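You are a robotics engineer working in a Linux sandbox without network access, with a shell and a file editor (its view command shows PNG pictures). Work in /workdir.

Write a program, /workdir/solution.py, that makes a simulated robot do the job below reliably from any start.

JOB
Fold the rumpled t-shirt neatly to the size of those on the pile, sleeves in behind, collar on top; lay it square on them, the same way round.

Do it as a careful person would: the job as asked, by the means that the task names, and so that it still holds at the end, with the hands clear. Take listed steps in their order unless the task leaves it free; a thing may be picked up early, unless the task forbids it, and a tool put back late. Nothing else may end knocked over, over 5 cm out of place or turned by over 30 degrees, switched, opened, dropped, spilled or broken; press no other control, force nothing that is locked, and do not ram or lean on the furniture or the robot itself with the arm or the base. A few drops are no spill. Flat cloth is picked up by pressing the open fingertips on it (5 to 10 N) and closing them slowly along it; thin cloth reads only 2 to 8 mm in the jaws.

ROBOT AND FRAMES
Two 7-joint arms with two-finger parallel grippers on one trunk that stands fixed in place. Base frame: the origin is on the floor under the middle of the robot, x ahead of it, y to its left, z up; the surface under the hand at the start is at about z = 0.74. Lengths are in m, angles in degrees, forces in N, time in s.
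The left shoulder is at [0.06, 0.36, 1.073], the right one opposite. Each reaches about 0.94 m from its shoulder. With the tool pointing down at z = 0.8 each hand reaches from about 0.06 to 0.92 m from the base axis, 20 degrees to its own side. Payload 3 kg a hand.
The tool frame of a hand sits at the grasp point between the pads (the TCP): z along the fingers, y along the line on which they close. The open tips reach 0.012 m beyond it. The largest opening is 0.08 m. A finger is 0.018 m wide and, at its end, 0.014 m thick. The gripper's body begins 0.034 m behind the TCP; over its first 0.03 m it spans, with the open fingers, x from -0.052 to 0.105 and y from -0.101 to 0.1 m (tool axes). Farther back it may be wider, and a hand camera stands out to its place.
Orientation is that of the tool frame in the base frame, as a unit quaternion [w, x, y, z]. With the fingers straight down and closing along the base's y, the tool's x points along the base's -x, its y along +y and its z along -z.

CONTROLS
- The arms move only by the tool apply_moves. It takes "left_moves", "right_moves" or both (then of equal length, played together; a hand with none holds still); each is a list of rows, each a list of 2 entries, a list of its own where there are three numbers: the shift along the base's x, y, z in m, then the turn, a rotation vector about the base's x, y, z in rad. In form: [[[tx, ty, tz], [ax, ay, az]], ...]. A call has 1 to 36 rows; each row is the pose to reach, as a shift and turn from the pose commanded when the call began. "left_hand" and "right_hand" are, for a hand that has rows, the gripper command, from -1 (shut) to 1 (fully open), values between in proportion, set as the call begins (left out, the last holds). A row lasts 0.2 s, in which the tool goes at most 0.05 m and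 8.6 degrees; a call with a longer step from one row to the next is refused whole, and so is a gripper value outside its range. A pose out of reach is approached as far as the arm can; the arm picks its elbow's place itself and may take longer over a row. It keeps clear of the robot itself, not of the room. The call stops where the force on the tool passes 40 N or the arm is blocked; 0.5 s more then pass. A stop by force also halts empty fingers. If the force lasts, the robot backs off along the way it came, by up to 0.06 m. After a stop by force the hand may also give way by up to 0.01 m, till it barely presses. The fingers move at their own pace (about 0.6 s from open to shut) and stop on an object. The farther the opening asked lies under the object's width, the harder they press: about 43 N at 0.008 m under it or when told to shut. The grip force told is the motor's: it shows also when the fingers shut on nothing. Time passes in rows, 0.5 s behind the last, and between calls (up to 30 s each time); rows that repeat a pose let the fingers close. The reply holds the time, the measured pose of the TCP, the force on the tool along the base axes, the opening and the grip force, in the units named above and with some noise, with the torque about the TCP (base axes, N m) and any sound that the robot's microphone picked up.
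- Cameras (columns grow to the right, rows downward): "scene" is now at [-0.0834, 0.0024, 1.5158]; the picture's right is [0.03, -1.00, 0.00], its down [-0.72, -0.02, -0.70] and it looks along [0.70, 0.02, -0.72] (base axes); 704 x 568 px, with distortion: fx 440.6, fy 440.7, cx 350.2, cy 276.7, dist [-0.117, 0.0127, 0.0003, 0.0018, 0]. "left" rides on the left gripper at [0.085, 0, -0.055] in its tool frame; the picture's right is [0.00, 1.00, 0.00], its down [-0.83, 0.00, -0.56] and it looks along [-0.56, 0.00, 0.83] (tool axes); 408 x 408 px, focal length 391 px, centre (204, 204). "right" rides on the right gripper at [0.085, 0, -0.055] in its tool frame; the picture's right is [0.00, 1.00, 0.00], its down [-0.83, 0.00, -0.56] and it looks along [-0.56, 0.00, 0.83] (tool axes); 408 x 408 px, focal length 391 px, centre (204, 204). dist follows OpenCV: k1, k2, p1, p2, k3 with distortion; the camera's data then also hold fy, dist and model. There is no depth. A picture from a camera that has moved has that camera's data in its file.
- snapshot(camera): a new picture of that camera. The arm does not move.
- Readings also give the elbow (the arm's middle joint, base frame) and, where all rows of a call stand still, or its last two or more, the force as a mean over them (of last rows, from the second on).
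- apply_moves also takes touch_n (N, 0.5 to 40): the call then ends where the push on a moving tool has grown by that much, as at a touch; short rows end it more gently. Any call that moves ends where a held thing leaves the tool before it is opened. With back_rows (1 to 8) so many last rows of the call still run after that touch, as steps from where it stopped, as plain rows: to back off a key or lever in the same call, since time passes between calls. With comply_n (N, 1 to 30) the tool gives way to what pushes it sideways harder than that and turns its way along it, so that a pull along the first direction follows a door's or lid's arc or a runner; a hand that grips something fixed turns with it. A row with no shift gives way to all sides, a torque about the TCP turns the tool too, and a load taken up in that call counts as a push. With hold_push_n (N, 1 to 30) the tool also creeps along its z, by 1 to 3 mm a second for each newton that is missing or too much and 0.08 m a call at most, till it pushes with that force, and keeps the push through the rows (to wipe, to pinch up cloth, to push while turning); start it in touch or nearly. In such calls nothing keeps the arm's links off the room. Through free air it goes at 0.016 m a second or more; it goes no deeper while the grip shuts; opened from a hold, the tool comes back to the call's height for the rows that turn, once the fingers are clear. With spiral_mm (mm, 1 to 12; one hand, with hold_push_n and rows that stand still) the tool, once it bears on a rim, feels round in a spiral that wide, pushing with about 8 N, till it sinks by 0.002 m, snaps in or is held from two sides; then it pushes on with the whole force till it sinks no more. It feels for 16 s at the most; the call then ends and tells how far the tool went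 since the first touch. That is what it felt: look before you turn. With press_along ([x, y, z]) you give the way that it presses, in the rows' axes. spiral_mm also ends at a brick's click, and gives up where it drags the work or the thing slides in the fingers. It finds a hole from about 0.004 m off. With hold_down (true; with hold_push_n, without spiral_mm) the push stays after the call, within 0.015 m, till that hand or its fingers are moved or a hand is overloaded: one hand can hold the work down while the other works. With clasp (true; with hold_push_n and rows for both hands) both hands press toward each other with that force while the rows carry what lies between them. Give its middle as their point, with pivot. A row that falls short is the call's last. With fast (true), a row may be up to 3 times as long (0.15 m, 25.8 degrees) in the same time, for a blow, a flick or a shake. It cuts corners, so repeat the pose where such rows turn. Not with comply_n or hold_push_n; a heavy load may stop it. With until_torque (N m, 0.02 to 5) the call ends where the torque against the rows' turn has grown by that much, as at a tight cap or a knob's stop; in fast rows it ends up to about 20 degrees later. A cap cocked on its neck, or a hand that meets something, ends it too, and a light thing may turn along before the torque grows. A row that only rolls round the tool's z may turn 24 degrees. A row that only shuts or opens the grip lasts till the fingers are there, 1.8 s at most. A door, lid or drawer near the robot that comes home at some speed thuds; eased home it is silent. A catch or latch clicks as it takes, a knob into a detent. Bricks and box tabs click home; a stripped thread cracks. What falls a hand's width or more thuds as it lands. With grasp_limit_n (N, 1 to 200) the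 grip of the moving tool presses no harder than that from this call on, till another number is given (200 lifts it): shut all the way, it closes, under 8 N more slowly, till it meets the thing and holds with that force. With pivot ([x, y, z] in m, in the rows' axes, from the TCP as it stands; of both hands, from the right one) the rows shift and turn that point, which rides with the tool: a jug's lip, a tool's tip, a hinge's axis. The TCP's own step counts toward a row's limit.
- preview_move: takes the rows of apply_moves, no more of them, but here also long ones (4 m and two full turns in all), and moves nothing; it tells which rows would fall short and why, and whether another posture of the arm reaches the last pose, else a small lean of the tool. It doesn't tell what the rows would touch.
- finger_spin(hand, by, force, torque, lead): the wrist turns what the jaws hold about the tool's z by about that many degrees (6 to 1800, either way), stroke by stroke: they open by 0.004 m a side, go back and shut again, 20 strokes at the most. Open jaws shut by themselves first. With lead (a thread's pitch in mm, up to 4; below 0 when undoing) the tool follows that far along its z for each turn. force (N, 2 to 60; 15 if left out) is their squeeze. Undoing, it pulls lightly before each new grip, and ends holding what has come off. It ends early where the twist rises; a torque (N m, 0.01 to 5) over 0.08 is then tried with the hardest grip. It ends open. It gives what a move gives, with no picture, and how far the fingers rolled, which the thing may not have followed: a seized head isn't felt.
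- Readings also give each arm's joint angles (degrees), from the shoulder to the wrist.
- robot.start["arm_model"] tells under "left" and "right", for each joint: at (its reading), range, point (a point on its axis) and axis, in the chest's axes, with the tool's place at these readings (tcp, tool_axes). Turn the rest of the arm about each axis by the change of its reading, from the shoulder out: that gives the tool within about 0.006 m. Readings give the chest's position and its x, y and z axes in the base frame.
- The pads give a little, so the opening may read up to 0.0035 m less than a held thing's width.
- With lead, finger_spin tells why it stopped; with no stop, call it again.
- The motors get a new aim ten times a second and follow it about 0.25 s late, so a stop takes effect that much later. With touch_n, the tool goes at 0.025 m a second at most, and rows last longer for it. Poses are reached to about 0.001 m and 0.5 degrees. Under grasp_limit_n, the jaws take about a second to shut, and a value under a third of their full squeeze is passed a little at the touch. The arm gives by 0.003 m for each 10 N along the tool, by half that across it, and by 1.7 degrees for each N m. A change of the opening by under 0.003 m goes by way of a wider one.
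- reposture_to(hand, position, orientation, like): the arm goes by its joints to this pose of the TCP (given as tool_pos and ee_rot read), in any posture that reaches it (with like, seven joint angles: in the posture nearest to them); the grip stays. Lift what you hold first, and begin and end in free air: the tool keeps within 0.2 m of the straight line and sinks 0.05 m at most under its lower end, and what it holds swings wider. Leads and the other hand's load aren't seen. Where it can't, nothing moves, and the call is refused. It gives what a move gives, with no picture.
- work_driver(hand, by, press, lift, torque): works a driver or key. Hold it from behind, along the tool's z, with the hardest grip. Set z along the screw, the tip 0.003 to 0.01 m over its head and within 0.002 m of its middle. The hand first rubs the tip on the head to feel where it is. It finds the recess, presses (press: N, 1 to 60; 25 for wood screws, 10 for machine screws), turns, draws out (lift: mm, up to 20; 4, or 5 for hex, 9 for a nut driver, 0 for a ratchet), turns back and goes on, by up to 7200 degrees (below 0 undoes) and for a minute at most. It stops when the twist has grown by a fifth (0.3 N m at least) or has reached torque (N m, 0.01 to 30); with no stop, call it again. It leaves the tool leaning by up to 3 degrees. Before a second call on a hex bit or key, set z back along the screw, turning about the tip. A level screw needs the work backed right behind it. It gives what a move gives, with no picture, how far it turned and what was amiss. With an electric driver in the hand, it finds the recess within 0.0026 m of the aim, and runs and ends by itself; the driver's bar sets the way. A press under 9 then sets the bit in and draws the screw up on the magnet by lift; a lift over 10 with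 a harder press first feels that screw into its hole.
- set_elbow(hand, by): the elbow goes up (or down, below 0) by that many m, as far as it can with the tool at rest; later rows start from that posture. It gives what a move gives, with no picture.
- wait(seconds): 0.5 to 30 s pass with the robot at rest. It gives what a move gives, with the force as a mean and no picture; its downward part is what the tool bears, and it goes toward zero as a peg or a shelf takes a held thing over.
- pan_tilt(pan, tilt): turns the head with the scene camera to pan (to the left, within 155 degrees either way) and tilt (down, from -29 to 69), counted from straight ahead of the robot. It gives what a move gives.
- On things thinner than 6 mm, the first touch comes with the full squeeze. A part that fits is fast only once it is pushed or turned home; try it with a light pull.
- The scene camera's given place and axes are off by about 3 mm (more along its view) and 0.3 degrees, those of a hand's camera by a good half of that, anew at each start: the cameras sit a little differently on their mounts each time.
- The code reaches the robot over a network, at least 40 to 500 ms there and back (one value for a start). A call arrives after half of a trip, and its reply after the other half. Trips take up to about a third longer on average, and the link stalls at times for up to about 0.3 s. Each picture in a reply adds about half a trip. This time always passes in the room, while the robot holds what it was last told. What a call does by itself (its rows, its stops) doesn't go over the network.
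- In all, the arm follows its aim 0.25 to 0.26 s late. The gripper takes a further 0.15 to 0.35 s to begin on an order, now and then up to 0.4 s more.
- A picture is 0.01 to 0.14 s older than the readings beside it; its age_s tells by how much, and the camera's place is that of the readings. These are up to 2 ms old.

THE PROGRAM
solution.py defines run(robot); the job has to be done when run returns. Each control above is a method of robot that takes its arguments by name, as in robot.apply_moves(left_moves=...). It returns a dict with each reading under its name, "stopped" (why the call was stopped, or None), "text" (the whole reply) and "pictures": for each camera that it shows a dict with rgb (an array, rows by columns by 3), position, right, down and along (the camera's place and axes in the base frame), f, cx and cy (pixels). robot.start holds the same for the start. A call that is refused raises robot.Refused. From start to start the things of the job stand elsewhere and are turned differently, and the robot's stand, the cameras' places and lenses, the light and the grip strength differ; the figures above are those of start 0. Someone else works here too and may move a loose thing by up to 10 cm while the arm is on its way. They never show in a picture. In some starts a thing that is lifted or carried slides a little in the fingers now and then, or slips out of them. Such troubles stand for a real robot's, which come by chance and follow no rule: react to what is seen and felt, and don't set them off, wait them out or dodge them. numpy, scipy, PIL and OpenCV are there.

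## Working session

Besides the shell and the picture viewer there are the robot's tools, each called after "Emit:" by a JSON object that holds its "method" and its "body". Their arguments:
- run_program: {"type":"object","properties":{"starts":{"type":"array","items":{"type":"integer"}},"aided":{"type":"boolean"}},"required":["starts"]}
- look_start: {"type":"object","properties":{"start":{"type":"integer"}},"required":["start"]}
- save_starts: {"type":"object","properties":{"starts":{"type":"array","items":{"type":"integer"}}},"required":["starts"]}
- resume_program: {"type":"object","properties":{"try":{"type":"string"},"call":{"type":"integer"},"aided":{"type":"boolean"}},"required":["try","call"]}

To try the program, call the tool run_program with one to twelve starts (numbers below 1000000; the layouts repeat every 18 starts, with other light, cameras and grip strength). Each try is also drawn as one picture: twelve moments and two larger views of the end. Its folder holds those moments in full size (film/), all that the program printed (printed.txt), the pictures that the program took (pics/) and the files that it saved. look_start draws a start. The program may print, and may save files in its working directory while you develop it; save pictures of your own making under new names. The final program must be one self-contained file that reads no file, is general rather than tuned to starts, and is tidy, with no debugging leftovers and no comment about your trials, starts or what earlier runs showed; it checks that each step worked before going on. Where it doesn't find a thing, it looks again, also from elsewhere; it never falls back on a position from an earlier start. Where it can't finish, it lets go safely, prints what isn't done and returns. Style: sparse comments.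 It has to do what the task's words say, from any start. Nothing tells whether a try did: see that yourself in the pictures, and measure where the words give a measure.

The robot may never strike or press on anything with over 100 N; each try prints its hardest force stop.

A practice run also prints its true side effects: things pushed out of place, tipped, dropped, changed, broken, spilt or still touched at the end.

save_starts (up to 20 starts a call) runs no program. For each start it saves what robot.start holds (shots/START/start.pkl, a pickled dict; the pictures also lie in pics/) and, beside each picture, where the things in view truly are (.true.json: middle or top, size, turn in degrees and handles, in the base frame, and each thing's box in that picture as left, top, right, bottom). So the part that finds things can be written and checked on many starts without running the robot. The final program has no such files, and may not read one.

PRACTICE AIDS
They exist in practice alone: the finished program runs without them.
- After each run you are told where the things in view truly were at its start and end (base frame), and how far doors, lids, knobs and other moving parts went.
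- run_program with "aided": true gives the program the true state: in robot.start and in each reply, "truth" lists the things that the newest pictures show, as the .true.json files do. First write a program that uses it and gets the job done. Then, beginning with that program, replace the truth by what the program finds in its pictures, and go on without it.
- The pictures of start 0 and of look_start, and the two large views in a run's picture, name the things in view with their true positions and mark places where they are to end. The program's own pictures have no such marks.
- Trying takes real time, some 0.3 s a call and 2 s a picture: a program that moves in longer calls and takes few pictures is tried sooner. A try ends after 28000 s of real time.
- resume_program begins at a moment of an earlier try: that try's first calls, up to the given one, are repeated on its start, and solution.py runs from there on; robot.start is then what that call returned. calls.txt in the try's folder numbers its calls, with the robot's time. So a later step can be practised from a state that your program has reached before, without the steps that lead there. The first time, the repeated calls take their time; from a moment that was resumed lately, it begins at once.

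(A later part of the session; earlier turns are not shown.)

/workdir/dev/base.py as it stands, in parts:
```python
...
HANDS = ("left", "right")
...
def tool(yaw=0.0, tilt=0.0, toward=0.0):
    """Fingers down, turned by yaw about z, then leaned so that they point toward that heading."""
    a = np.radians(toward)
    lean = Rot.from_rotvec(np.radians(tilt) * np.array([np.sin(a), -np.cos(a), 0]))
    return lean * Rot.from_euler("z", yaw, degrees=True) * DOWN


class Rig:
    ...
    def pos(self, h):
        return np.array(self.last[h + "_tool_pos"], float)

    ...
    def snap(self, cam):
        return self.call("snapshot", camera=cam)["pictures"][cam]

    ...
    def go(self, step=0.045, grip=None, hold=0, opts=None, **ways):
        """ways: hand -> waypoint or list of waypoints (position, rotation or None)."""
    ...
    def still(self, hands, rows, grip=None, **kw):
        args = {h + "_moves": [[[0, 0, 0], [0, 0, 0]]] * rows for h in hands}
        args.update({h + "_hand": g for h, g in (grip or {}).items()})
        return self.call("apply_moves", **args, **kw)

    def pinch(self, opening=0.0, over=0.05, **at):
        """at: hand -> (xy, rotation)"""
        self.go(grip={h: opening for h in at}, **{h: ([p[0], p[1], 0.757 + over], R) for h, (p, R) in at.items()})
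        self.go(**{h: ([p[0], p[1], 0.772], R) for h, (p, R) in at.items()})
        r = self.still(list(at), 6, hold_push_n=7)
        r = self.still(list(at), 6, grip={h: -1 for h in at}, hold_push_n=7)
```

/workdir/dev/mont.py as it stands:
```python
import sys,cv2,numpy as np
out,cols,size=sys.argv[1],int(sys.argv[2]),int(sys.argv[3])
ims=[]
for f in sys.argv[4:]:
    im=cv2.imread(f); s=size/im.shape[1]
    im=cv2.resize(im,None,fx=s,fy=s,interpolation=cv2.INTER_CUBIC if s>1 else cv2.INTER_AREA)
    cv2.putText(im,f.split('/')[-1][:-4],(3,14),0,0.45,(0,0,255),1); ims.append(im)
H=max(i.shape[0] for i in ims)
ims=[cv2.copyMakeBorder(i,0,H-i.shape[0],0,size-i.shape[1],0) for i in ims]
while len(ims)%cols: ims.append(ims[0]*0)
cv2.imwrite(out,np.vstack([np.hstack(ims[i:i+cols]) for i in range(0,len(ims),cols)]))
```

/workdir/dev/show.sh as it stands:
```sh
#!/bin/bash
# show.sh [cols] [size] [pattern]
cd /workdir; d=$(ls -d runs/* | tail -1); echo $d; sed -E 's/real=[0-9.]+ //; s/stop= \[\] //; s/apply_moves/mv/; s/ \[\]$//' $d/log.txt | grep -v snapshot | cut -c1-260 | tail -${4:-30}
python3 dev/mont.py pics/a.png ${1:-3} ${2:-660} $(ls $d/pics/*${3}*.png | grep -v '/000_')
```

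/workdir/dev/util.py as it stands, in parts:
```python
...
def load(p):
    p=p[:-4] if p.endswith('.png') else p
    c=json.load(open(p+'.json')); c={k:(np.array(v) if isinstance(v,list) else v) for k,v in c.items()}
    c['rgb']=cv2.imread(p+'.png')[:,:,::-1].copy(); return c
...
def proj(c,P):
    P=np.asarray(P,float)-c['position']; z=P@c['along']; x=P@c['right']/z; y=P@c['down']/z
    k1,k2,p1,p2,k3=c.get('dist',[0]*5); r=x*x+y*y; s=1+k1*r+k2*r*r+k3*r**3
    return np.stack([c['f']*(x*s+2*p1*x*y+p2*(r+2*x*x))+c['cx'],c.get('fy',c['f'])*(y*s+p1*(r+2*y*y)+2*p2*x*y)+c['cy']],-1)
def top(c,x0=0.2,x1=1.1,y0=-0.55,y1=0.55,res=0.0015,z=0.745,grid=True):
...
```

View /workdir/pics/a.png

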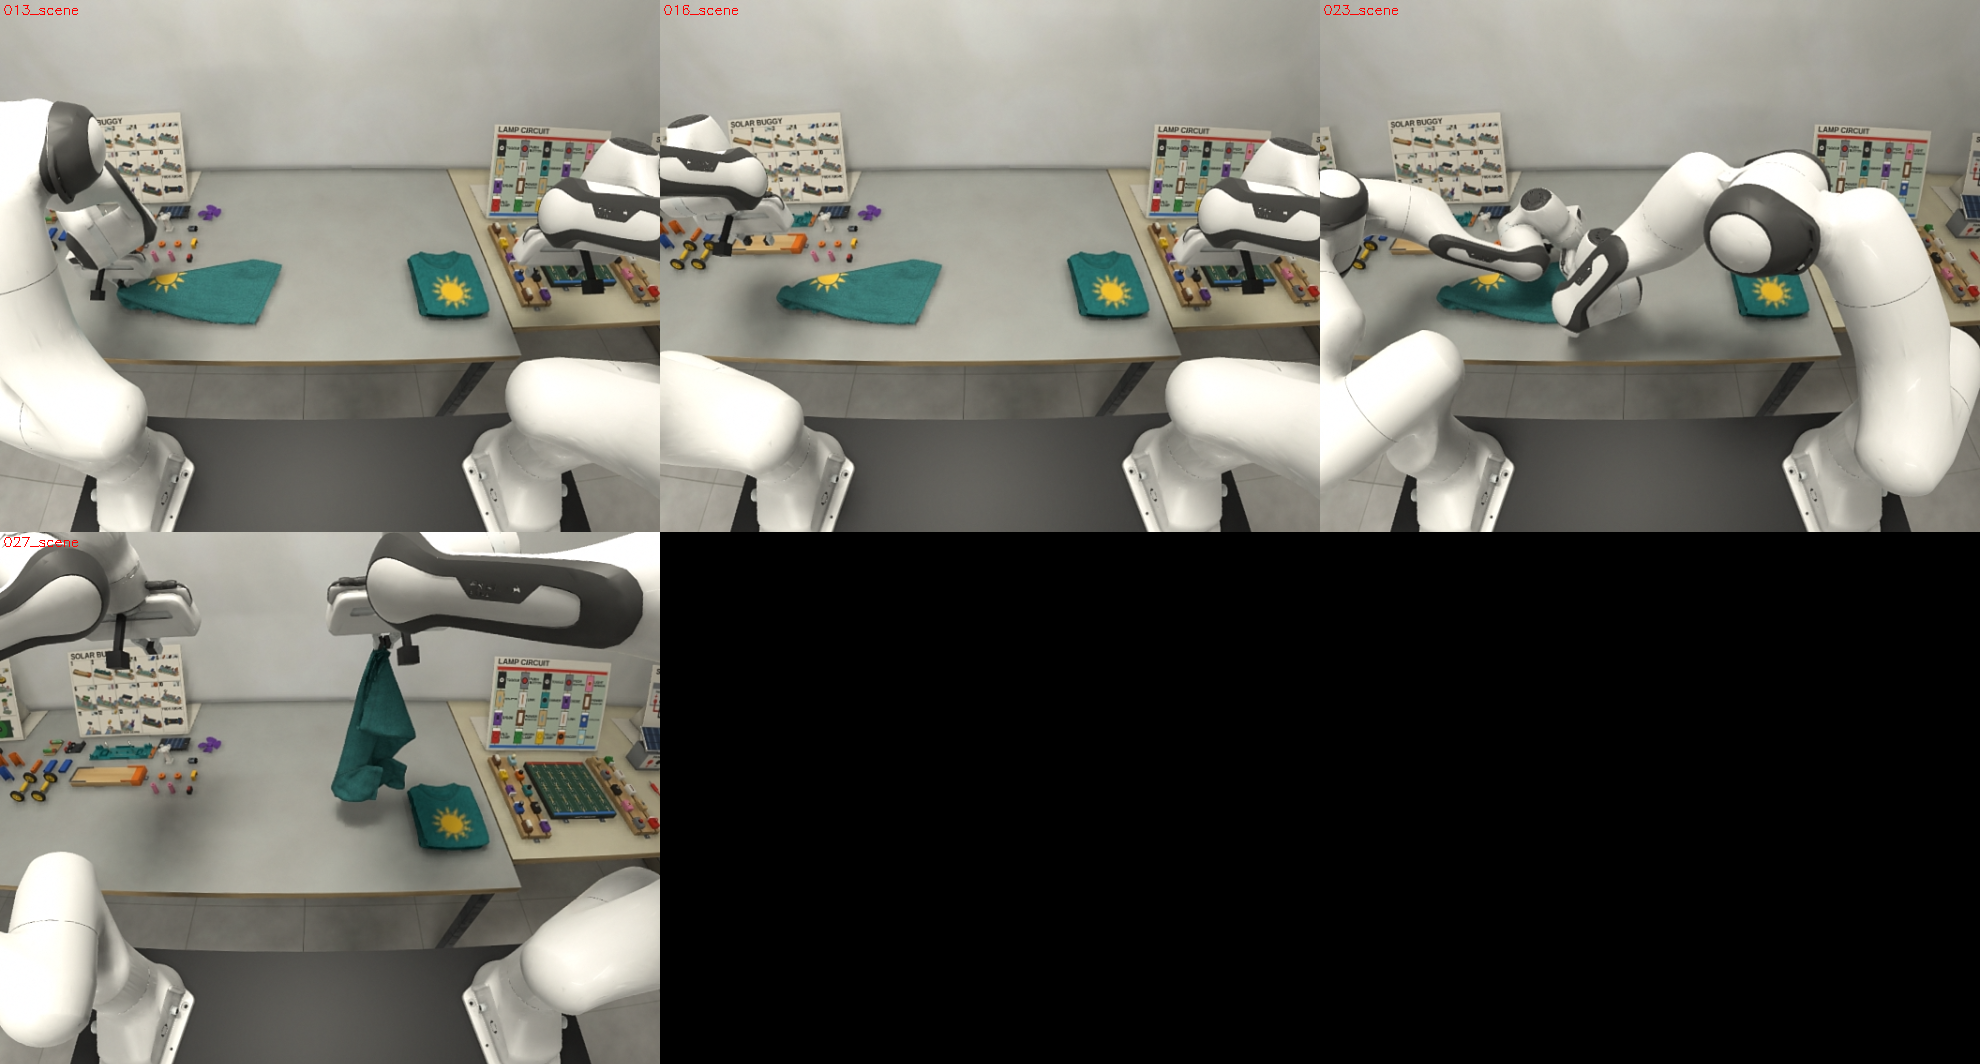

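```bash
cd /workdir; cat > dev/e4.py <<'EOF'

def run(robot):
    g = Rig(robot)
    g.go(left=([0.5, 0.55, 0.79], None), grip={"left": 0.0}, hold=3)
    g.go(left=([0.45, 0.5, 0.95], None), right=([0.5, -0.1, 0.9], tool(20)))
    g.pinch(opening=0.1, right=((0.605, 0.148), tool(-10)))
    g.go(right=([0.6, -0.05, 0.80], tool(50)))
    g.snap("scene")
    g.go(right=([0.55, -0.05, 1.3], tool(90, 10, 90)))
    g.snap("scene")
    for a in (30, -30, -90):
        g.go(right=([0.55, -0.05, 1.3], tool(a, 10, 90)))
        g.snap("scene")
    g.go(right=([0.5, 0.2, 1.15], tool(0, 30, 50)), left=([0.4, 0.6, 1.0], None))
    g.go(right=([0.5, -0.15, 0.8], tool(0, 0, 0)))
    g.snap("scene")
EOF
cat dev/base.py dev/e4.py > solution.py
```

```text
(no output)
```

Emit:
{"method": "resume_program", "body": {"try": "runs/005_start1", "call": 9}}

```text
start 1: the program ran to its end; ended at 65 s after 19 calls; force stops 0; side effects: club shirt is still touched; picture: runs/007_start1/film.png
truly, at the start (base frame, m): teal t-shirt middle [0.593, -0.026, 0.762]; folded teal t-shirt middle [0.515, -0.33, 0.771], turned -89.0 degrees; folded teal t-shirt middle [0.525, -0.326, 0.75], turned -91.0 degrees; switch block middle [0.625, 0.405, 0.749], turned -90.0 degrees; yellow lamp block middle [0.66, -0.541, 0.763], turned -90.0 degrees; diode block middle [0.595, -0.541, 0.76], turned 90.0 degrees; power resistor block middle [0.725, -0.541, 0.762], turned -90.0 degrees; capacitor block middle [0.53, -0.541, 0.766], turned -90.0 degrees; saddle clip middle [0.685, 0.405, 0.749], turned -90.0 degrees; power resistor block middle [0.465, -0.541, 0.762], turned -90.0 degrees; buzzer block middle [0.66, -0.593, 0.762], turned -90.0 degrees; dimmer block middle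 [0.595, -0.593, 0.764], turned -90.0 degrees; bulb block middle [0.725, -0.593, 0.766], turned 90.0 degrees; toggle block middle [0.53, -0.593, 0.765], turned 90.0 degrees; buggy motor middle [0.755, 0.432, 0.747], turned 180.0 degrees; diode block middle [0.465, -0.593, 0.76], turned -90.0 degrees
truly, at the end (base frame, m): teal t-shirt middle [0.502, 0.086, 0.756]; folded teal t-shirt middle [0.525, -0.326, 0.75], turned -91.0 degrees; switch block middle [0.625, 0.405, 0.749], turned -90.0 degrees; saddle clip middle [0.685, 0.405, 0.749], turned -90.0 degrees; wheel axle middle [0.635, 0.89, 0.762], turned -90.0 degrees
```

```bash
/workdir/dev/show.sh 4 500
```

```text
runs/007_start1
[1] mv t=23.9 l:[0.5  0.55 0.79] w=0.0401 F=[-0.2, -0.6, 0.5] r:[ 0.349 -0.449  1.   ] w=0.0795 F=[0.5, -1.0, 1.1]
[2] mv t=27.5 l:[0.451 0.5   0.95 ] w=0.0401 F=[-0.2, 0.5, 1.1] r:[ 0.501 -0.103  0.899] w=0.0795 F=[-0.5, 0.5, 0.0]
[3] mv t=29.9 l:[0.451 0.5   0.95 ] w=0.0401 F=[-0.9, -0.7, 0.6] r:[0.604 0.149 0.808] w=0.0441 F=[0.0, -0.5, -1.2]
[4] mv t=31.0 l:[0.451 0.5   0.95 ] w=0.0401 F=[-0.5, -0.5, 0.6] r:[0.607 0.148 0.774] w=0.0441 F=[0.8, -0.7, 0.0]
[5] mv t=33.1 l:[0.451 0.5   0.95 ] w=0.0401 F=[-0.7, 0.4, 0.1] r:[0.606 0.148 0.755] w=0.0441 F=[0.2, -0.5, 1.0]
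[6] mv t=36.5 l:[0.451 0.5   0.95 ] w=0.0401 F=[-0.4, -0.5, -0.7] r:[0.607 0.15  0.754] w=0.0018 F=[0.7, 0.6, 6.5]
[7] mv t=40.0 l:[0.451 0.5   0.95 ] w=0.0401 F=[-0.1, 0.6, 0.2] r:[ 0.599 -0.05   0.796] w=0.0018 F=[0.0, -0.5, -0.4]
[9] mv t=44.1 l:[0.451 0.5   0.95 ] w=0.0401 F=[-0.3, 0.0, 0.0] r:[ 0.55  -0.05   1.299] w=0.0018 F=[0.1, -0.5, -0.2]
[11] mv t=47.4 l:[0.451 0.5   0.95 ] w=0.0401 F=[-0.3, -0.6, 1.0] r:[ 0.55  -0.05   1.301] w=0.0017 F=[-0.2, 0.0, -0.8]
[13] mv t=50.7 l:[0.451 0.5   0.95 ] w=0.0401 F=[0.7, 0.3, 0.8] r:[ 0.55 -0.05  1.3 ] w=0.0012 F=[-0.1, 0.2, -0.8]
[15] mv t=56.6 l:[0.451 0.5   0.95 ] w=0.0401 F=[-1.3, -0.8, -0.5] r:[ 0.551 -0.051  1.301] w=0.0012 F=[1.1, 0.2, -0.1]
[17] mv t=60.9 l:[0.399 0.6   0.999] w=0.0401 F=[-1.4, -0.9, -0.2] r:[0.5   0.201 1.15 ] w=0.0012 F=[-0.8, 0.6, -0.3]
[18] mv t=64.3 l:[0.399 0.6   0.999] w=0.0401 F=[0.2, -0.8, -0.6] r:[ 0.499 -0.151  0.8  ] w=0.0012 F=[-0.1, 1.9, -1.1]
```

View /workdir/pics/a.png

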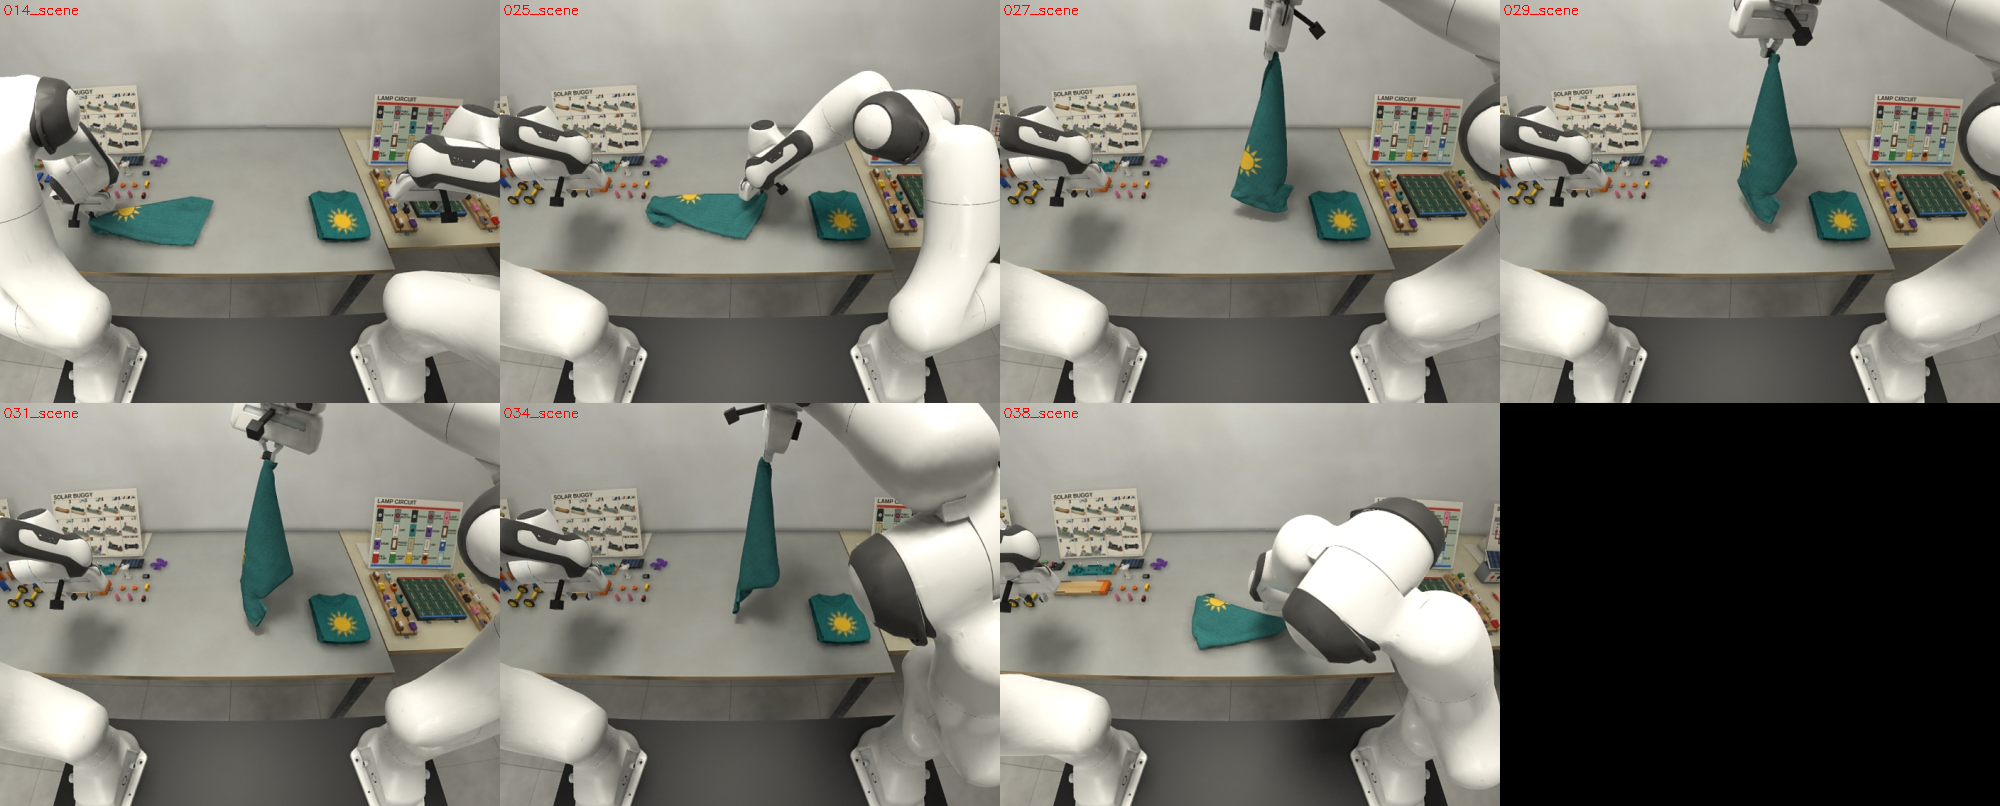

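```bash
cd /workdir; grep -o 'real=[0-9.]*' runs/007_start1/log.txt | tr '\n' ' '; cat > /tmp/t.py <<'EOF'
import sys; sys.path.insert(0,'dev')
from util import *
d='runs/007_start1/pics/'
ims=[cv2.resize(cv2.imread(d+n+'_scene.png')[60:340,300:440],None,fx=2.5,fy=2.5,interpolation=cv2.INTER_CUBIC) for n in('027','029','031','034')]
t=top(load(d+'038_scene'),0.3,0.79,-0.1,0.32,res=0.0007)[:700]
ims.append(t)
im=np.hstack(ims); cv2.imwrite('pics/a.png',(255*(im/255.)**0.7).astype(np.uint8))
EOF
python3 /tmp/t.py
```

```text
real=10.3 real=8.5 real=1.7 real=1.3 real=7.3 real=17.8 real=16.8 real=4.6 real=18.4 real=3.4 real=10.9 real=2.9 real=22.2 real=2.8 real=39.4 real=8.4 real=59.2 real=86.3 real=11.1 
```

View /workdir/pics/a.png

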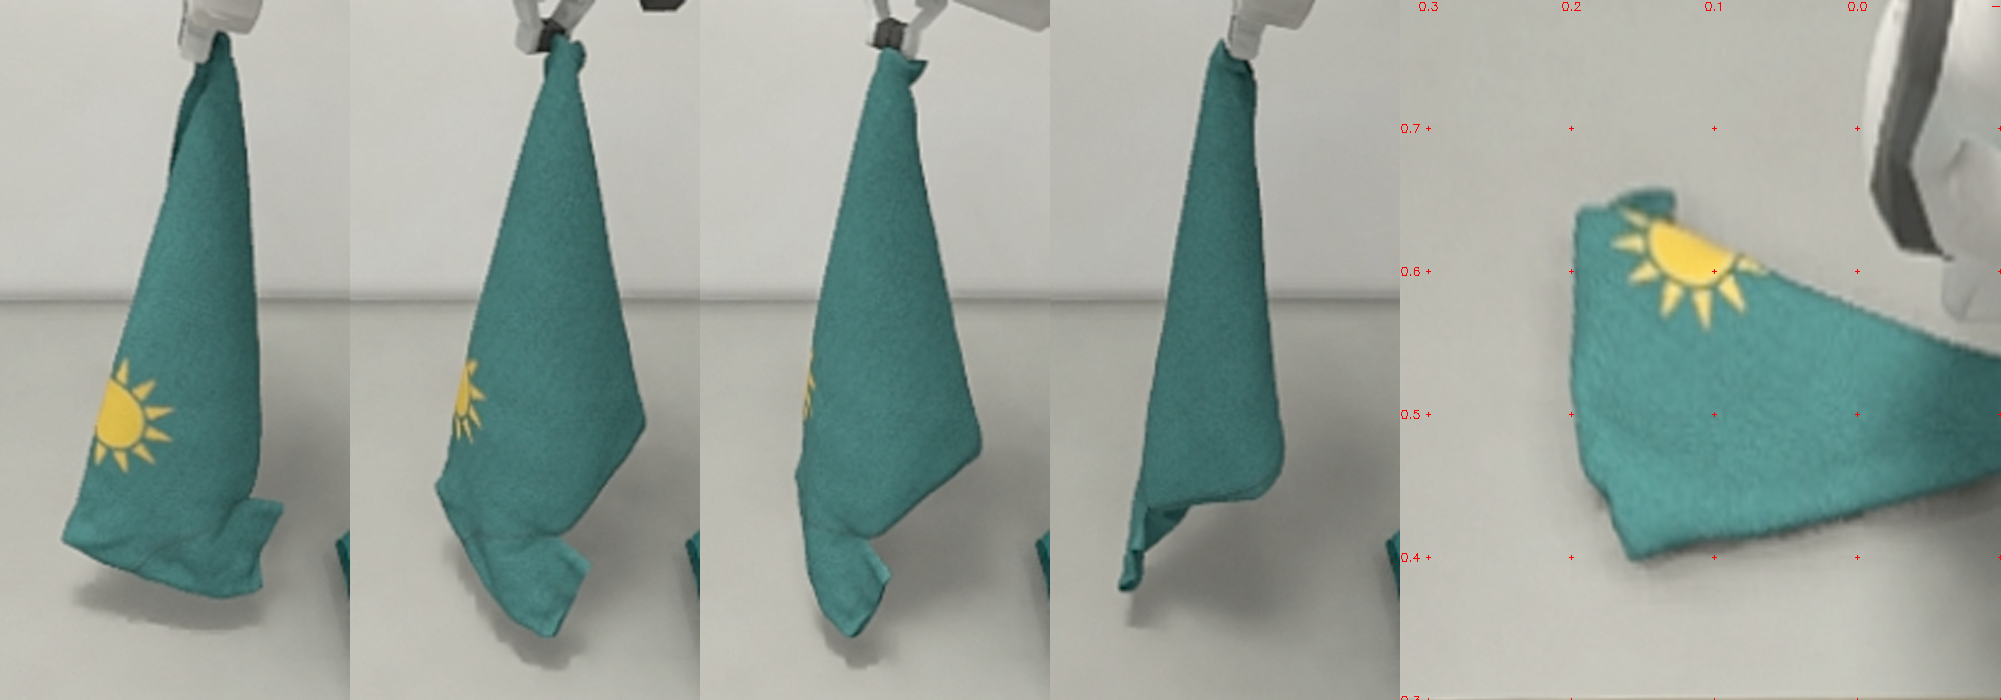

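```bash
cd /workdir; cat > dev/e5.py <<'EOF'

def run(robot):
    g = Rig(robot)
    t = [x for x in robot.start["truth"] if x["name"] == "teal t-shirt"][0]
    pile = [x for x in robot.start["truth"] if x["name"] == "folded teal t-shirt" and x["centre"][2] > 0.76][0]["centre"]
    c = np.array(t["corners"])[:, :2] @ [1, 1j]
    ref = np.array([0.551 - 0.023j, 0.639 - 0.129j, 0.773 - 0.036j, 0.641 + 0.09j])
    k = (c[2] - c[0]) / (ref[2] - ref[0]); k /= abs(k); ang = np.degrees(np.angle(k))
    def T(x, y):
        z = (x + 1j * y - ref[0]) * k + c[0]
        return np.array([z.real, z.imag])
    which = {0.662: 0, 0.593: 1, 0.535: 2, 0.577: 3, 0.554: 4}[t["centre"][0]]
    S, B, F, A, D = T(0.634, 0.078), T(0.562, -0.025), T(0.755, -0.036), T(0.592, -0.102), T(0.70, -0.10)
    pl, pr = [(S, B), (S, F), (B, A), (F, B), (B, D)][which]
    yl, yr = [(-90, 20), (-90, 100), (-30, 20), (-100, 20), (-30, 90)][which]
    g.pinch(opening=-0.1, left=(pl, tool(yl + ang)))
    g.go(left=([pl[0], pl[1] + (0.08 if which != 3 else 0.06), 0.80], tool(-90, 12, -90)))
    g.go(right=([pr[0], pr[1] - 0.05, 0.9], tool(yr + ang)))
    g.snap("right")
    g.pinch(opening=-0.1, right=(pr, tool(yr + ang, 15, 90)))
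    xe, yc = pile[0] - 0.215, pile[1] + 0.41
    L, R = tool(-90, 10, -90), tool(90, 10, 90)
    g.go(left=[(g.pos("left") + [0, 0, 0.1], None), ([xe + 0.15, yc + 0.09, 1.25], L)], right=[(g.pos("right") + [0, 0, 0.1], None), ([xe + 0.15, yc - 0.09, 1.25], R)])
    g.go(step=0.01, opts=dict(touch_n=2.5), left=([xe + 0.15, yc + 0.27, 1.25], None), right=([xe + 0.15, yc - 0.27, 1.25], None))
    g.snap("scene")
    d = (g.pos("left")[1] - g.pos("right")[1]) / 2 - 0.005
    way = [(xe - 0.06, 1.25), (xe - 0.06, 0.9), (xe + 0.05, 0.83), (xe + 0.42, 0.79)]
    g.go(left=[([x, yc + d, z], L) for x, z in way], right=[([x, yc - d, z], R) for x, z in way])
    g.still(HANDS, 3, grip={"left": 0, "right": 0})
    g.go(left=[(g.pos("left") + [0, 0.03, 0.1], None), ([0.5, yc + 0.45, 1.05], None)], right=[(g.pos("right") + [0, -0.03, 0.1], None), ([0.5, yc - 0.45, 1.05], None)])
    g.snap("scene")
EOF
cat dev/base.py dev/e5.py > solution.py
```

```text
(no output)
```

Emit:
{"method": "run_program", "body": {"starts": [0,1,12,16,14], "aided": true}}

```text
start 0: the program ran to its end; ended at 45 s after 18 calls; force stops 0; side effects: none; picture: runs/008_start0/film.png
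truly, at the start (base frame, m): teal t-shirt middle [0.662, -0.037, 0.762]; folded teal t-shirt middle [0.615, -0.329, 0.771], turned -89.0 degrees; folded teal t-shirt middle [0.625, -0.325, 0.75], turned -91.0 degrees; capacitor block middle [0.63, -0.541, 0.766], turned -90.0 degrees; power resistor block middle [0.565, -0.541, 0.762], turned -90.0 degrees; diode block middle [0.695, -0.541, 0.76], turned 90.0 degrees; yellow lamp block middle [0.76, -0.541, 0.763], turned -90.0 degrees; toggle block middle [0.63, -0.593, 0.765], turned 90.0 degrees; diode block middle [0.565, -0.593, 0.76], turned -90.0 degrees
truly, at the end (base frame, m): teal t-shirt middle [0.56, 0.32, 0.747]; folded teal t-shirt middle [0.615, -0.329, 0.771], turned -89.0 degrees; folded teal t-shirt middle [0.625, -0.325, 0.75], turned -91.0 degrees; power resistor block middle [0.565, -0.541, 0.762], turned -90.0 degrees; capacitor block middle [0.63, -0.541, 0.766], turned -90.0 degrees; diode block middle [0.565, -0.593, 0.76], turned -90.0 degrees; toggle block middle [0.63, -0.593, 0.765], turned 90.0 degrees; diode block middle [0.695, -0.541, 0.76], turned 90.0 degrees; switch block middle [0.725, 0.405, 0.749], turned -90.0 degrees; dimmer block middle [0.695, -0.593, 0.764], turned -90.0 degrees; yellow lamp block middle [0.76, -0.541, 0.763], turned -90.0 degrees; saddle clip middle [0.785, 0.405, 0.749], turned -90.0 degrees; buzzer block middle [0.76, -0.593, 0.762], turned -90.0 degrees

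start 1: the program ran to its end; ended at 50 s after 18 calls; force stops 0; side effects: club shirt on the floor; picture: runs/008_start1/film.png
truly, at the start (base frame, m): teal t-shirt middle [0.593, -0.026, 0.762]; folded teal t-shirt middle [0.515, -0.33, 0.771], turned -89.0 degrees; folded teal t-shirt middle [0.525, -0.326, 0.75], turned -91.0 degrees; switch block middle [0.625, 0.405, 0.749], turned -90.0 degrees; yellow lamp block middle [0.66, -0.541, 0.763], turned -90.0 degrees; diode block middle [0.595, -0.541, 0.76], turned 90.0 degrees; power resistor block middle [0.725, -0.541, 0.762], turned -90.0 degrees; capacitor block middle [0.53, -0.541, 0.766], turned -90.0 degrees; saddle clip middle [0.685, 0.405, 0.749], turned -90.0 degrees; power resistor block middle [0.465, -0.541, 0.762], turned -90.0 degrees; buzzer block middle [0.66, -0.593, 0.762], turned -90.0 degrees; dimmer block middle [0.595, -0.593, 0.764], turned -90.0 degrees; bulb block middle [0.725, -0.593, 0.766], turned 90.0 degrees; toggle block middle [0.53, -0.593, 0.765], turned 90.0 degrees; buggy motor middle [0.755, 0.432, 0.747], turned 180.0 degrees; diode block middle [0.465, -0.593, 0.76], turned -90.0 degrees
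truly, at the end (base frame, m): teal t-shirt middle [0.232, 0.399, 0.013]; folded teal t-shirt middle [0.515, -0.33, 0.771], turned -89.0 degrees; folded teal t-shirt middle [0.525, -0.326, 0.75], turned -91.0 degrees; capacitor block middle [0.53, -0.541, 0.766], turned -90.0 degrees; power resistor block middle [0.465, -0.541, 0.762], turned -90.0 degrees; diode block middle [0.595, -0.541, 0.76], turned 90.0 degrees; switch block middle [0.625, 0.405, 0.749], turned -90.0 degrees; toggle block middle [0.53, -0.593, 0.765], turned 90.0 degrees; diode block middle [0.465, -0.593, 0.76], turned -90.0 degrees; yellow lamp block middle [0.66, -0.541, 0.763], turned -90.0 degrees; saddle clip middle [0.685, 0.405, 0.749], turned -90.0 degrees; dimmer block middle [0.595, -0.593, 0.764], turned -90.0 degrees; buzzer block middle [0.66, -0.593, 0.762], turned -90.0 degrees; power resistor block middle [0.725, -0.541, 0.762], turned -90.0 degrees; buggy motor middle [0.755, 0.432, 0.747], turned 180.0 degrees; bulb block middle [0.725, -0.593, 0.766], turned 90.0 degrees

start 12: the program ran to its end; ended at 38 s after 18 calls; force stops 0; side effects: club shirt on the floor; picture: runs/008_start12/film.png
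truly, at the start (base frame, m): teal t-shirt middle [0.535, -0.031, 0.762]; folded teal t-shirt middle [0.565, -0.329, 0.771], turned -89.0 degrees; folded teal t-shirt middle [0.575, -0.325, 0.75], turned -91.0 degrees; capacitor block middle [0.58, -0.541, 0.766], turned -90.0 degrees; power resistor block middle [0.515, -0.541, 0.762], turned -90.0 degrees; diode block middle [0.645, -0.541, 0.76], turned 90.0 degrees; toggle block middle [0.58, -0.593, 0.765], turned 90.0 degrees; diode block middle [0.515, -0.593, 0.76], turned -90.0 degrees; yellow lamp block middle [0.71, -0.541, 0.763], turned -90.0 degrees; dimmer block middle [0.645, -0.593, 0.764], turned -90.0 degrees; switch block middle [0.675, 0.405, 0.749], turned -90.0 degrees; buzzer block middle [0.71, -0.593, 0.762], turned -90.0 degrees; power resistor block middle [0.775, -0.541, 0.762], turned -90.0 degrees; saddle clip middle [0.735, 0.405, 0.749], turned -90.0 degrees
truly, at the end (base frame, m): teal t-shirt middle [0.252, 0.064, 0.029]; folded teal t-shirt middle [0.565, -0.329, 0.771], turned -89.0 degrees; folded teal t-shirt middle [0.575, -0.325, 0.75], turned -91.0 degrees; power resistor block middle [0.515, -0.541, 0.762], turned -90.0 degrees; capacitor block middle [0.58, -0.541, 0.766], turned -90.0 degrees; diode block middle [0.515, -0.593, 0.76], turned -90.0 degrees; diode block middle [0.645, -0.541, 0.76], turned 90.0 degrees; toggle block middle [0.58, -0.593, 0.765], turned 90.0 degrees; switch block middle [0.675, 0.405, 0.749], turned -90.0 degrees; dimmer block middle [0.645, -0.593, 0.764], turned -90.0 degrees; yellow lamp block middle [0.71, -0.541, 0.763], turned -90.0 degrees; saddle clip middle [0.735, 0.405, 0.749], turned -90.0 degrees; buzzer block middle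 [0.71, -0.593, 0.762], turned -90.0 degrees; power resistor block middle [0.775, -0.541, 0.762], turned -90.0 degrees; buggy motor middle [0.805, 0.432, 0.747], turned -180.0 degrees

start 16: the program ran to its end; ended at 45 s after 18 calls; force stops 0; side effects: club shirt on the floor; picture: runs/008_start16/film.png
truly, at the start (base frame, m): teal t-shirt middle [0.577, 0.061, 0.762]; folded teal t-shirt middle [0.565, -0.229, 0.771], turned -89.0 degrees; folded teal t-shirt middle [0.575, -0.225, 0.75], turned -91.0 degrees; switch block middle [0.675, 0.505, 0.749], turned -90.0 degrees; saddle clip middle [0.735, 0.505, 0.749], turned -90.0 degrees; capacitor block middle [0.58, -0.441, 0.766], turned -90.0 degrees; diode block middle [0.645, -0.441, 0.76], turned 90.0 degrees; power resistor block middle [0.515, -0.441, 0.762], turned -90.0 degrees; yellow lamp block middle [0.71, -0.441, 0.763], turned -90.0 degrees; toggle block middle [0.58, -0.493, 0.765], turned 90.0 degrees; dimmer block middle [0.645, -0.493, 0.764], turned -90.0 degrees; power resistor block middle [0.775, -0.441, 0.762], turned -90.0 degrees; diode block middle [0.515, -0.493, 0.76], turned -90.0 degrees; buzzer block middle [0.71, -0.493, 0.762], turned -90.0 degrees
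truly, at the end (base frame, m): teal t-shirt middle [0.244, 0.303, 0.014]; folded teal t-shirt middle [0.565, -0.229, 0.771], turned -89.0 degrees; folded teal t-shirt middle [0.575, -0.225, 0.75], turned -91.0 degrees; power resistor block middle [0.515, -0.441, 0.762], turned -90.0 degrees; capacitor block middle [0.58, -0.441, 0.766], turned -90.0 degrees; diode block middle [0.515, -0.493, 0.76], turned -90.0 degrees; diode block middle [0.645, -0.441, 0.76], turned 90.0 degrees; switch block middle [0.675, 0.505, 0.749], turned -90.0 degrees; toggle block middle [0.58, -0.493, 0.765], turned 90.0 degrees; dimmer block middle [0.645, -0.493, 0.764], turned -90.0 degrees; yellow lamp block middle [0.71, -0.441, 0.763], turned -90.0 degrees; saddle clip middle [0.735, 0.505, 0.749], turned -90.0 degrees; buzzer block middle [0.71, -0.493, 0.762], turned -90.0 degrees; power resistor block middle [0.775, -0.441, 0.762], turned -90.0 degrees

start 14: the program ran to its end; ended at 57 s after 19 calls; force stops 0; side effects: club shirt on the floor; picture: runs/008_start14/film.png
truly, at the start (base frame, m): teal t-shirt middle [0.554, -0.025, 0.762]; folded teal t-shirt middle [0.515, -0.279, 0.771], turned -89.0 degrees; folded teal t-shirt middle [0.525, -0.275, 0.75], turned -91.0 degrees; yellow lamp block middle [0.66, -0.491, 0.763], turned -90.0 degrees; diode block middle [0.595, -0.491, 0.76], turned 90.0 degrees; power resistor block middle [0.725, -0.491, 0.762], turned -90.0 degrees; capacitor block middle [0.53, -0.491, 0.766], turned -90.0 degrees; power resistor block middle [0.465, -0.491, 0.762], turned -90.0 degrees; buzzer block middle [0.66, -0.543, 0.762], turned -90.0 degrees; dimmer block middle [0.595, -0.543, 0.764],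 turned -90.0 degrees; switch block middle [0.625, 0.455, 0.749], turned -90.0 degrees; bulb block middle [0.725, -0.543, 0.766], turned 90.0 degrees; toggle block middle [0.53, -0.543, 0.765], turned 90.0 degrees; saddle clip middle [0.685, 0.455, 0.749], turned -90.0 degrees; diode block middle [0.465, -0.543, 0.76], turned -90.0 degrees; buggy motor middle [0.755, 0.482, 0.747], turned -180.0 degrees
truly, at the end (base frame, m): teal t-shirt middle [0.211, 0.392, 0.017]; folded teal t-shirt middle [0.515, -0.279, 0.771], turned -89.0 degrees; folded teal t-shirt middle [0.525, -0.275, 0.75], turned -91.0 degrees; capacitor block middle [0.53, -0.491, 0.766], turned -90.0 degrees; power resistor block middle [0.465, -0.491, 0.762], turned -90.0 degrees; diode block middle [0.595, -0.491, 0.76], turned 90.0 degrees; switch block middle [0.625, 0.455, 0.749], turned -90.0 degrees; toggle block middle [0.53, -0.543, 0.765], turned 90.0 degrees; diode block middle [0.465, -0.543, 0.76], turned -90.0 degrees; yellow lamp block middle [0.66, -0.491, 0.763], turned -90.0 degrees; saddle clip middle [0.685, 0.455, 0.749], turned -90.0 degrees; dimmer block middle [0.595, -0.543, 0.764], turned -90.0 degrees; buzzer block middle [0.66, -0.543, 0.762], turned -90.0 degrees; power resistor block middle [0.725, -0.491, 0.762], turned -90.0 degrees; buggy motor middle [0.755, 0.482, 0.747], turned -180.0 degrees; bulb block middle [0.725, -0.543, 0.766], turned 90.0 degrees
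```

```bash
cd /workdir; d=$(for s in 0 1 12 16 14; do echo runs/008_start$s; done); for x in $d; do echo $x; sed -E 's/stop= \[\] //; s/apply_moves/mv/; s/ \[\]$//; s/F=\[[^]]*\]//g' $x/log.txt | grep -E 'stop|reach' | cut -c1-230; done; python3 dev/mont.py pics/a.png 5 400 $(for i in 4 5 6; do for x in $d; do ls $x/pics/*.png | sed -n ${i}p; done; done)
```

```text
runs/008_start0
runs/008_start1
[15] mv t=43.2 real=15.5 stop= ["left hand out of reach, approached as far as the arm can: row 10 (row 10: the arm would meet the robot's body; short by "] l:[0.239 0.345 1.051] w=0.0043  r:[ 0.241 -0.185  1.031] w=0.0000 
runs/008_start12
[13] mv t=30.4 real=14.4 stop=stopped in row 7 (right hand): the force [] l:[0.498 0.225 1.249] w=0.0038  r:[ 0.498 -0.061  1.248] w=0.0030 
[15] mv t=33.7 real=16.9 stop= ["left hand out of reach, approached as far as the arm can: row 12 (row 12: the arm would meet the robot's body; short by "] l:[0.292 0.217 0.964] w=0.0038  r:[ 0.292 -0.058  0.946] w=0.0027 
runs/008_start16
[13] mv t=35.4 real=25.2 stop=stopped in row 15 (left hand): the force [] l:[0.497 0.402 1.251] w=0.0043  r:[ 0.501 -0.041  1.248] w=0.0020 
[15] mv t=39.9 real=21.1 stop= ['left hand out of reach, approached as far as the arm can: row 13 (row 13: joint 2, 4 at its end (1 is at the shoulder); '] l:[0.292 0.395 0.933] w=0.0043  r:[ 0.288 -0.038  0.901] w=0.0020 
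runs/008_start14
[12] mv t=27.2 real=11.6 stop=stopped in row 5 (right hand): the held  [] l:[0.453 0.042 0.911] w=0.0032  r:[ 0.601 -0.064  0.878] w=0.0000 
[16] mv t=51.6 real=15.1 stop= ["left hand out of reach, approached as far as the arm can: row 11 (row 11: the arm would meet the robot's body; short by "] l:[0.24  0.398 1.038] w=0.0032  r:[ 0.242 -0.136  0.987] w=0.0000 
```

View /workdir/pics/a.png

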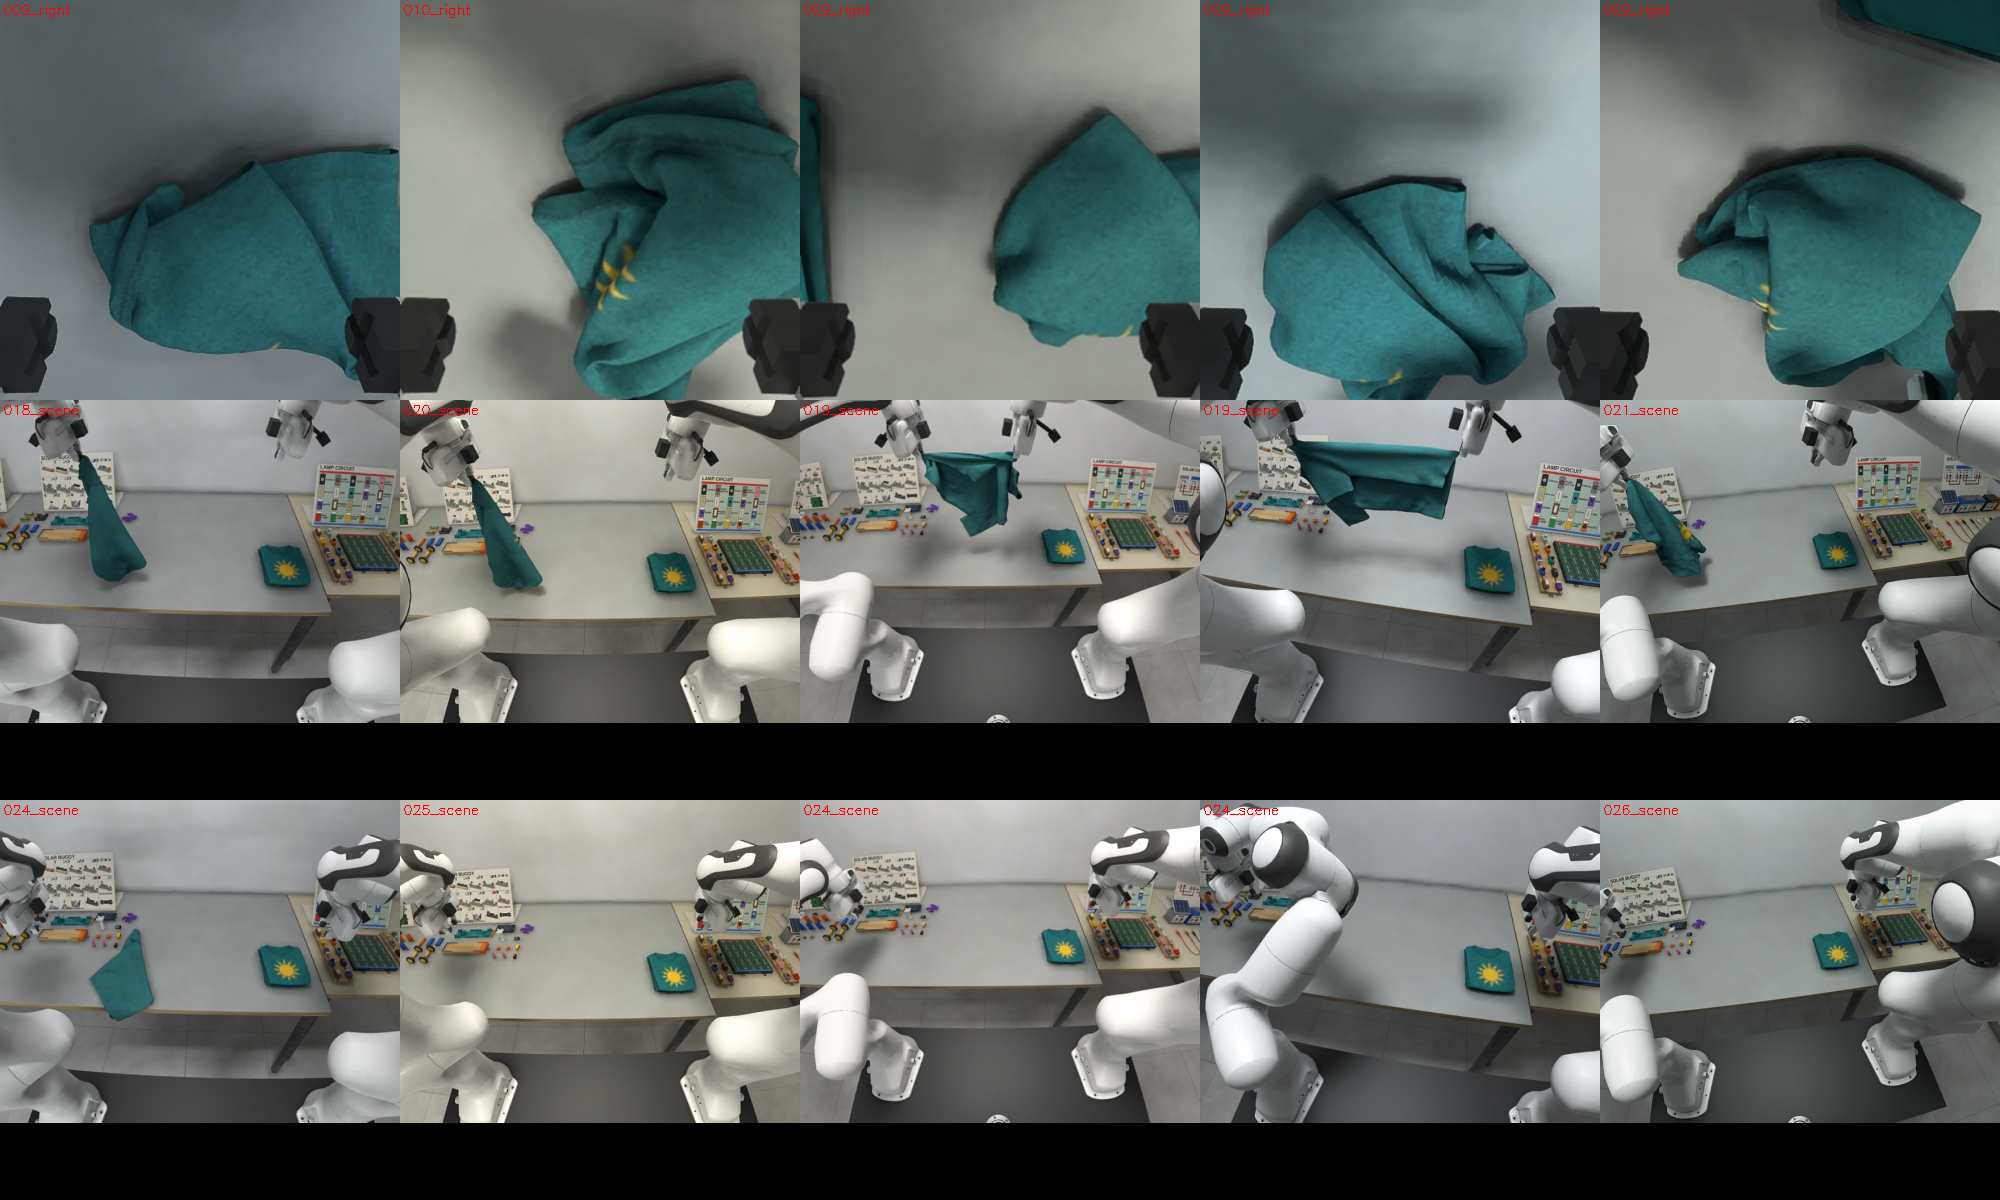

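```bash
cd /workdir; cat >> dev/util.py <<'EOF'
def front(c,x,y0,y1,z0,z1,res=0.0008):
    zs=np.arange(z1,z0,-res);ys=np.arange(y1,y0,-res)
    Z,Y=np.meshgrid(zs,ys,indexing='ij');uv=proj(c,np.stack([np.full_like(Z,x),Y,Z],-1)).astype(np.float32)
    im=cv2.remap(c['rgb'],uv[...,0],uv[...,1],cv2.INTER_CUBIC)[:,:,::-1].copy()
    for z in np.arange(np.ceil(z0*10)/10,z1,0.1):
        for y in np.arange(np.ceil(y0*10)/10,y1,0.1): cv2.drawMarker(im,(int((y1-y)/res),int((z1-z)/res)),(0,0,255),cv2.MARKER_CROSS,5)
    return im
def gam(im,g=0.7): return (255*(im/255.)**g).astype(np.uint8)
EOF
cat > /tmp/t.py <<'EOF'
import sys; sys.path.insert(0,'dev')
from util import *
ims=[front(load('runs/008_start12/pics/019_scene'),0.5,-0.12,0.28,0.85,1.3),front(load('runs/008_start16/pics/019_scene'),0.5,-0.1,0.45,0.85,1.3),front(load('runs/005_start0/pics/019_scene'),0.5,-0.25,0.22,0.85,1.3)]
cv2.imwrite('pics/a.png',gam(np.hstack(ims)))
EOF
python3 /tmp/t.py
```

```text
(no output)
```

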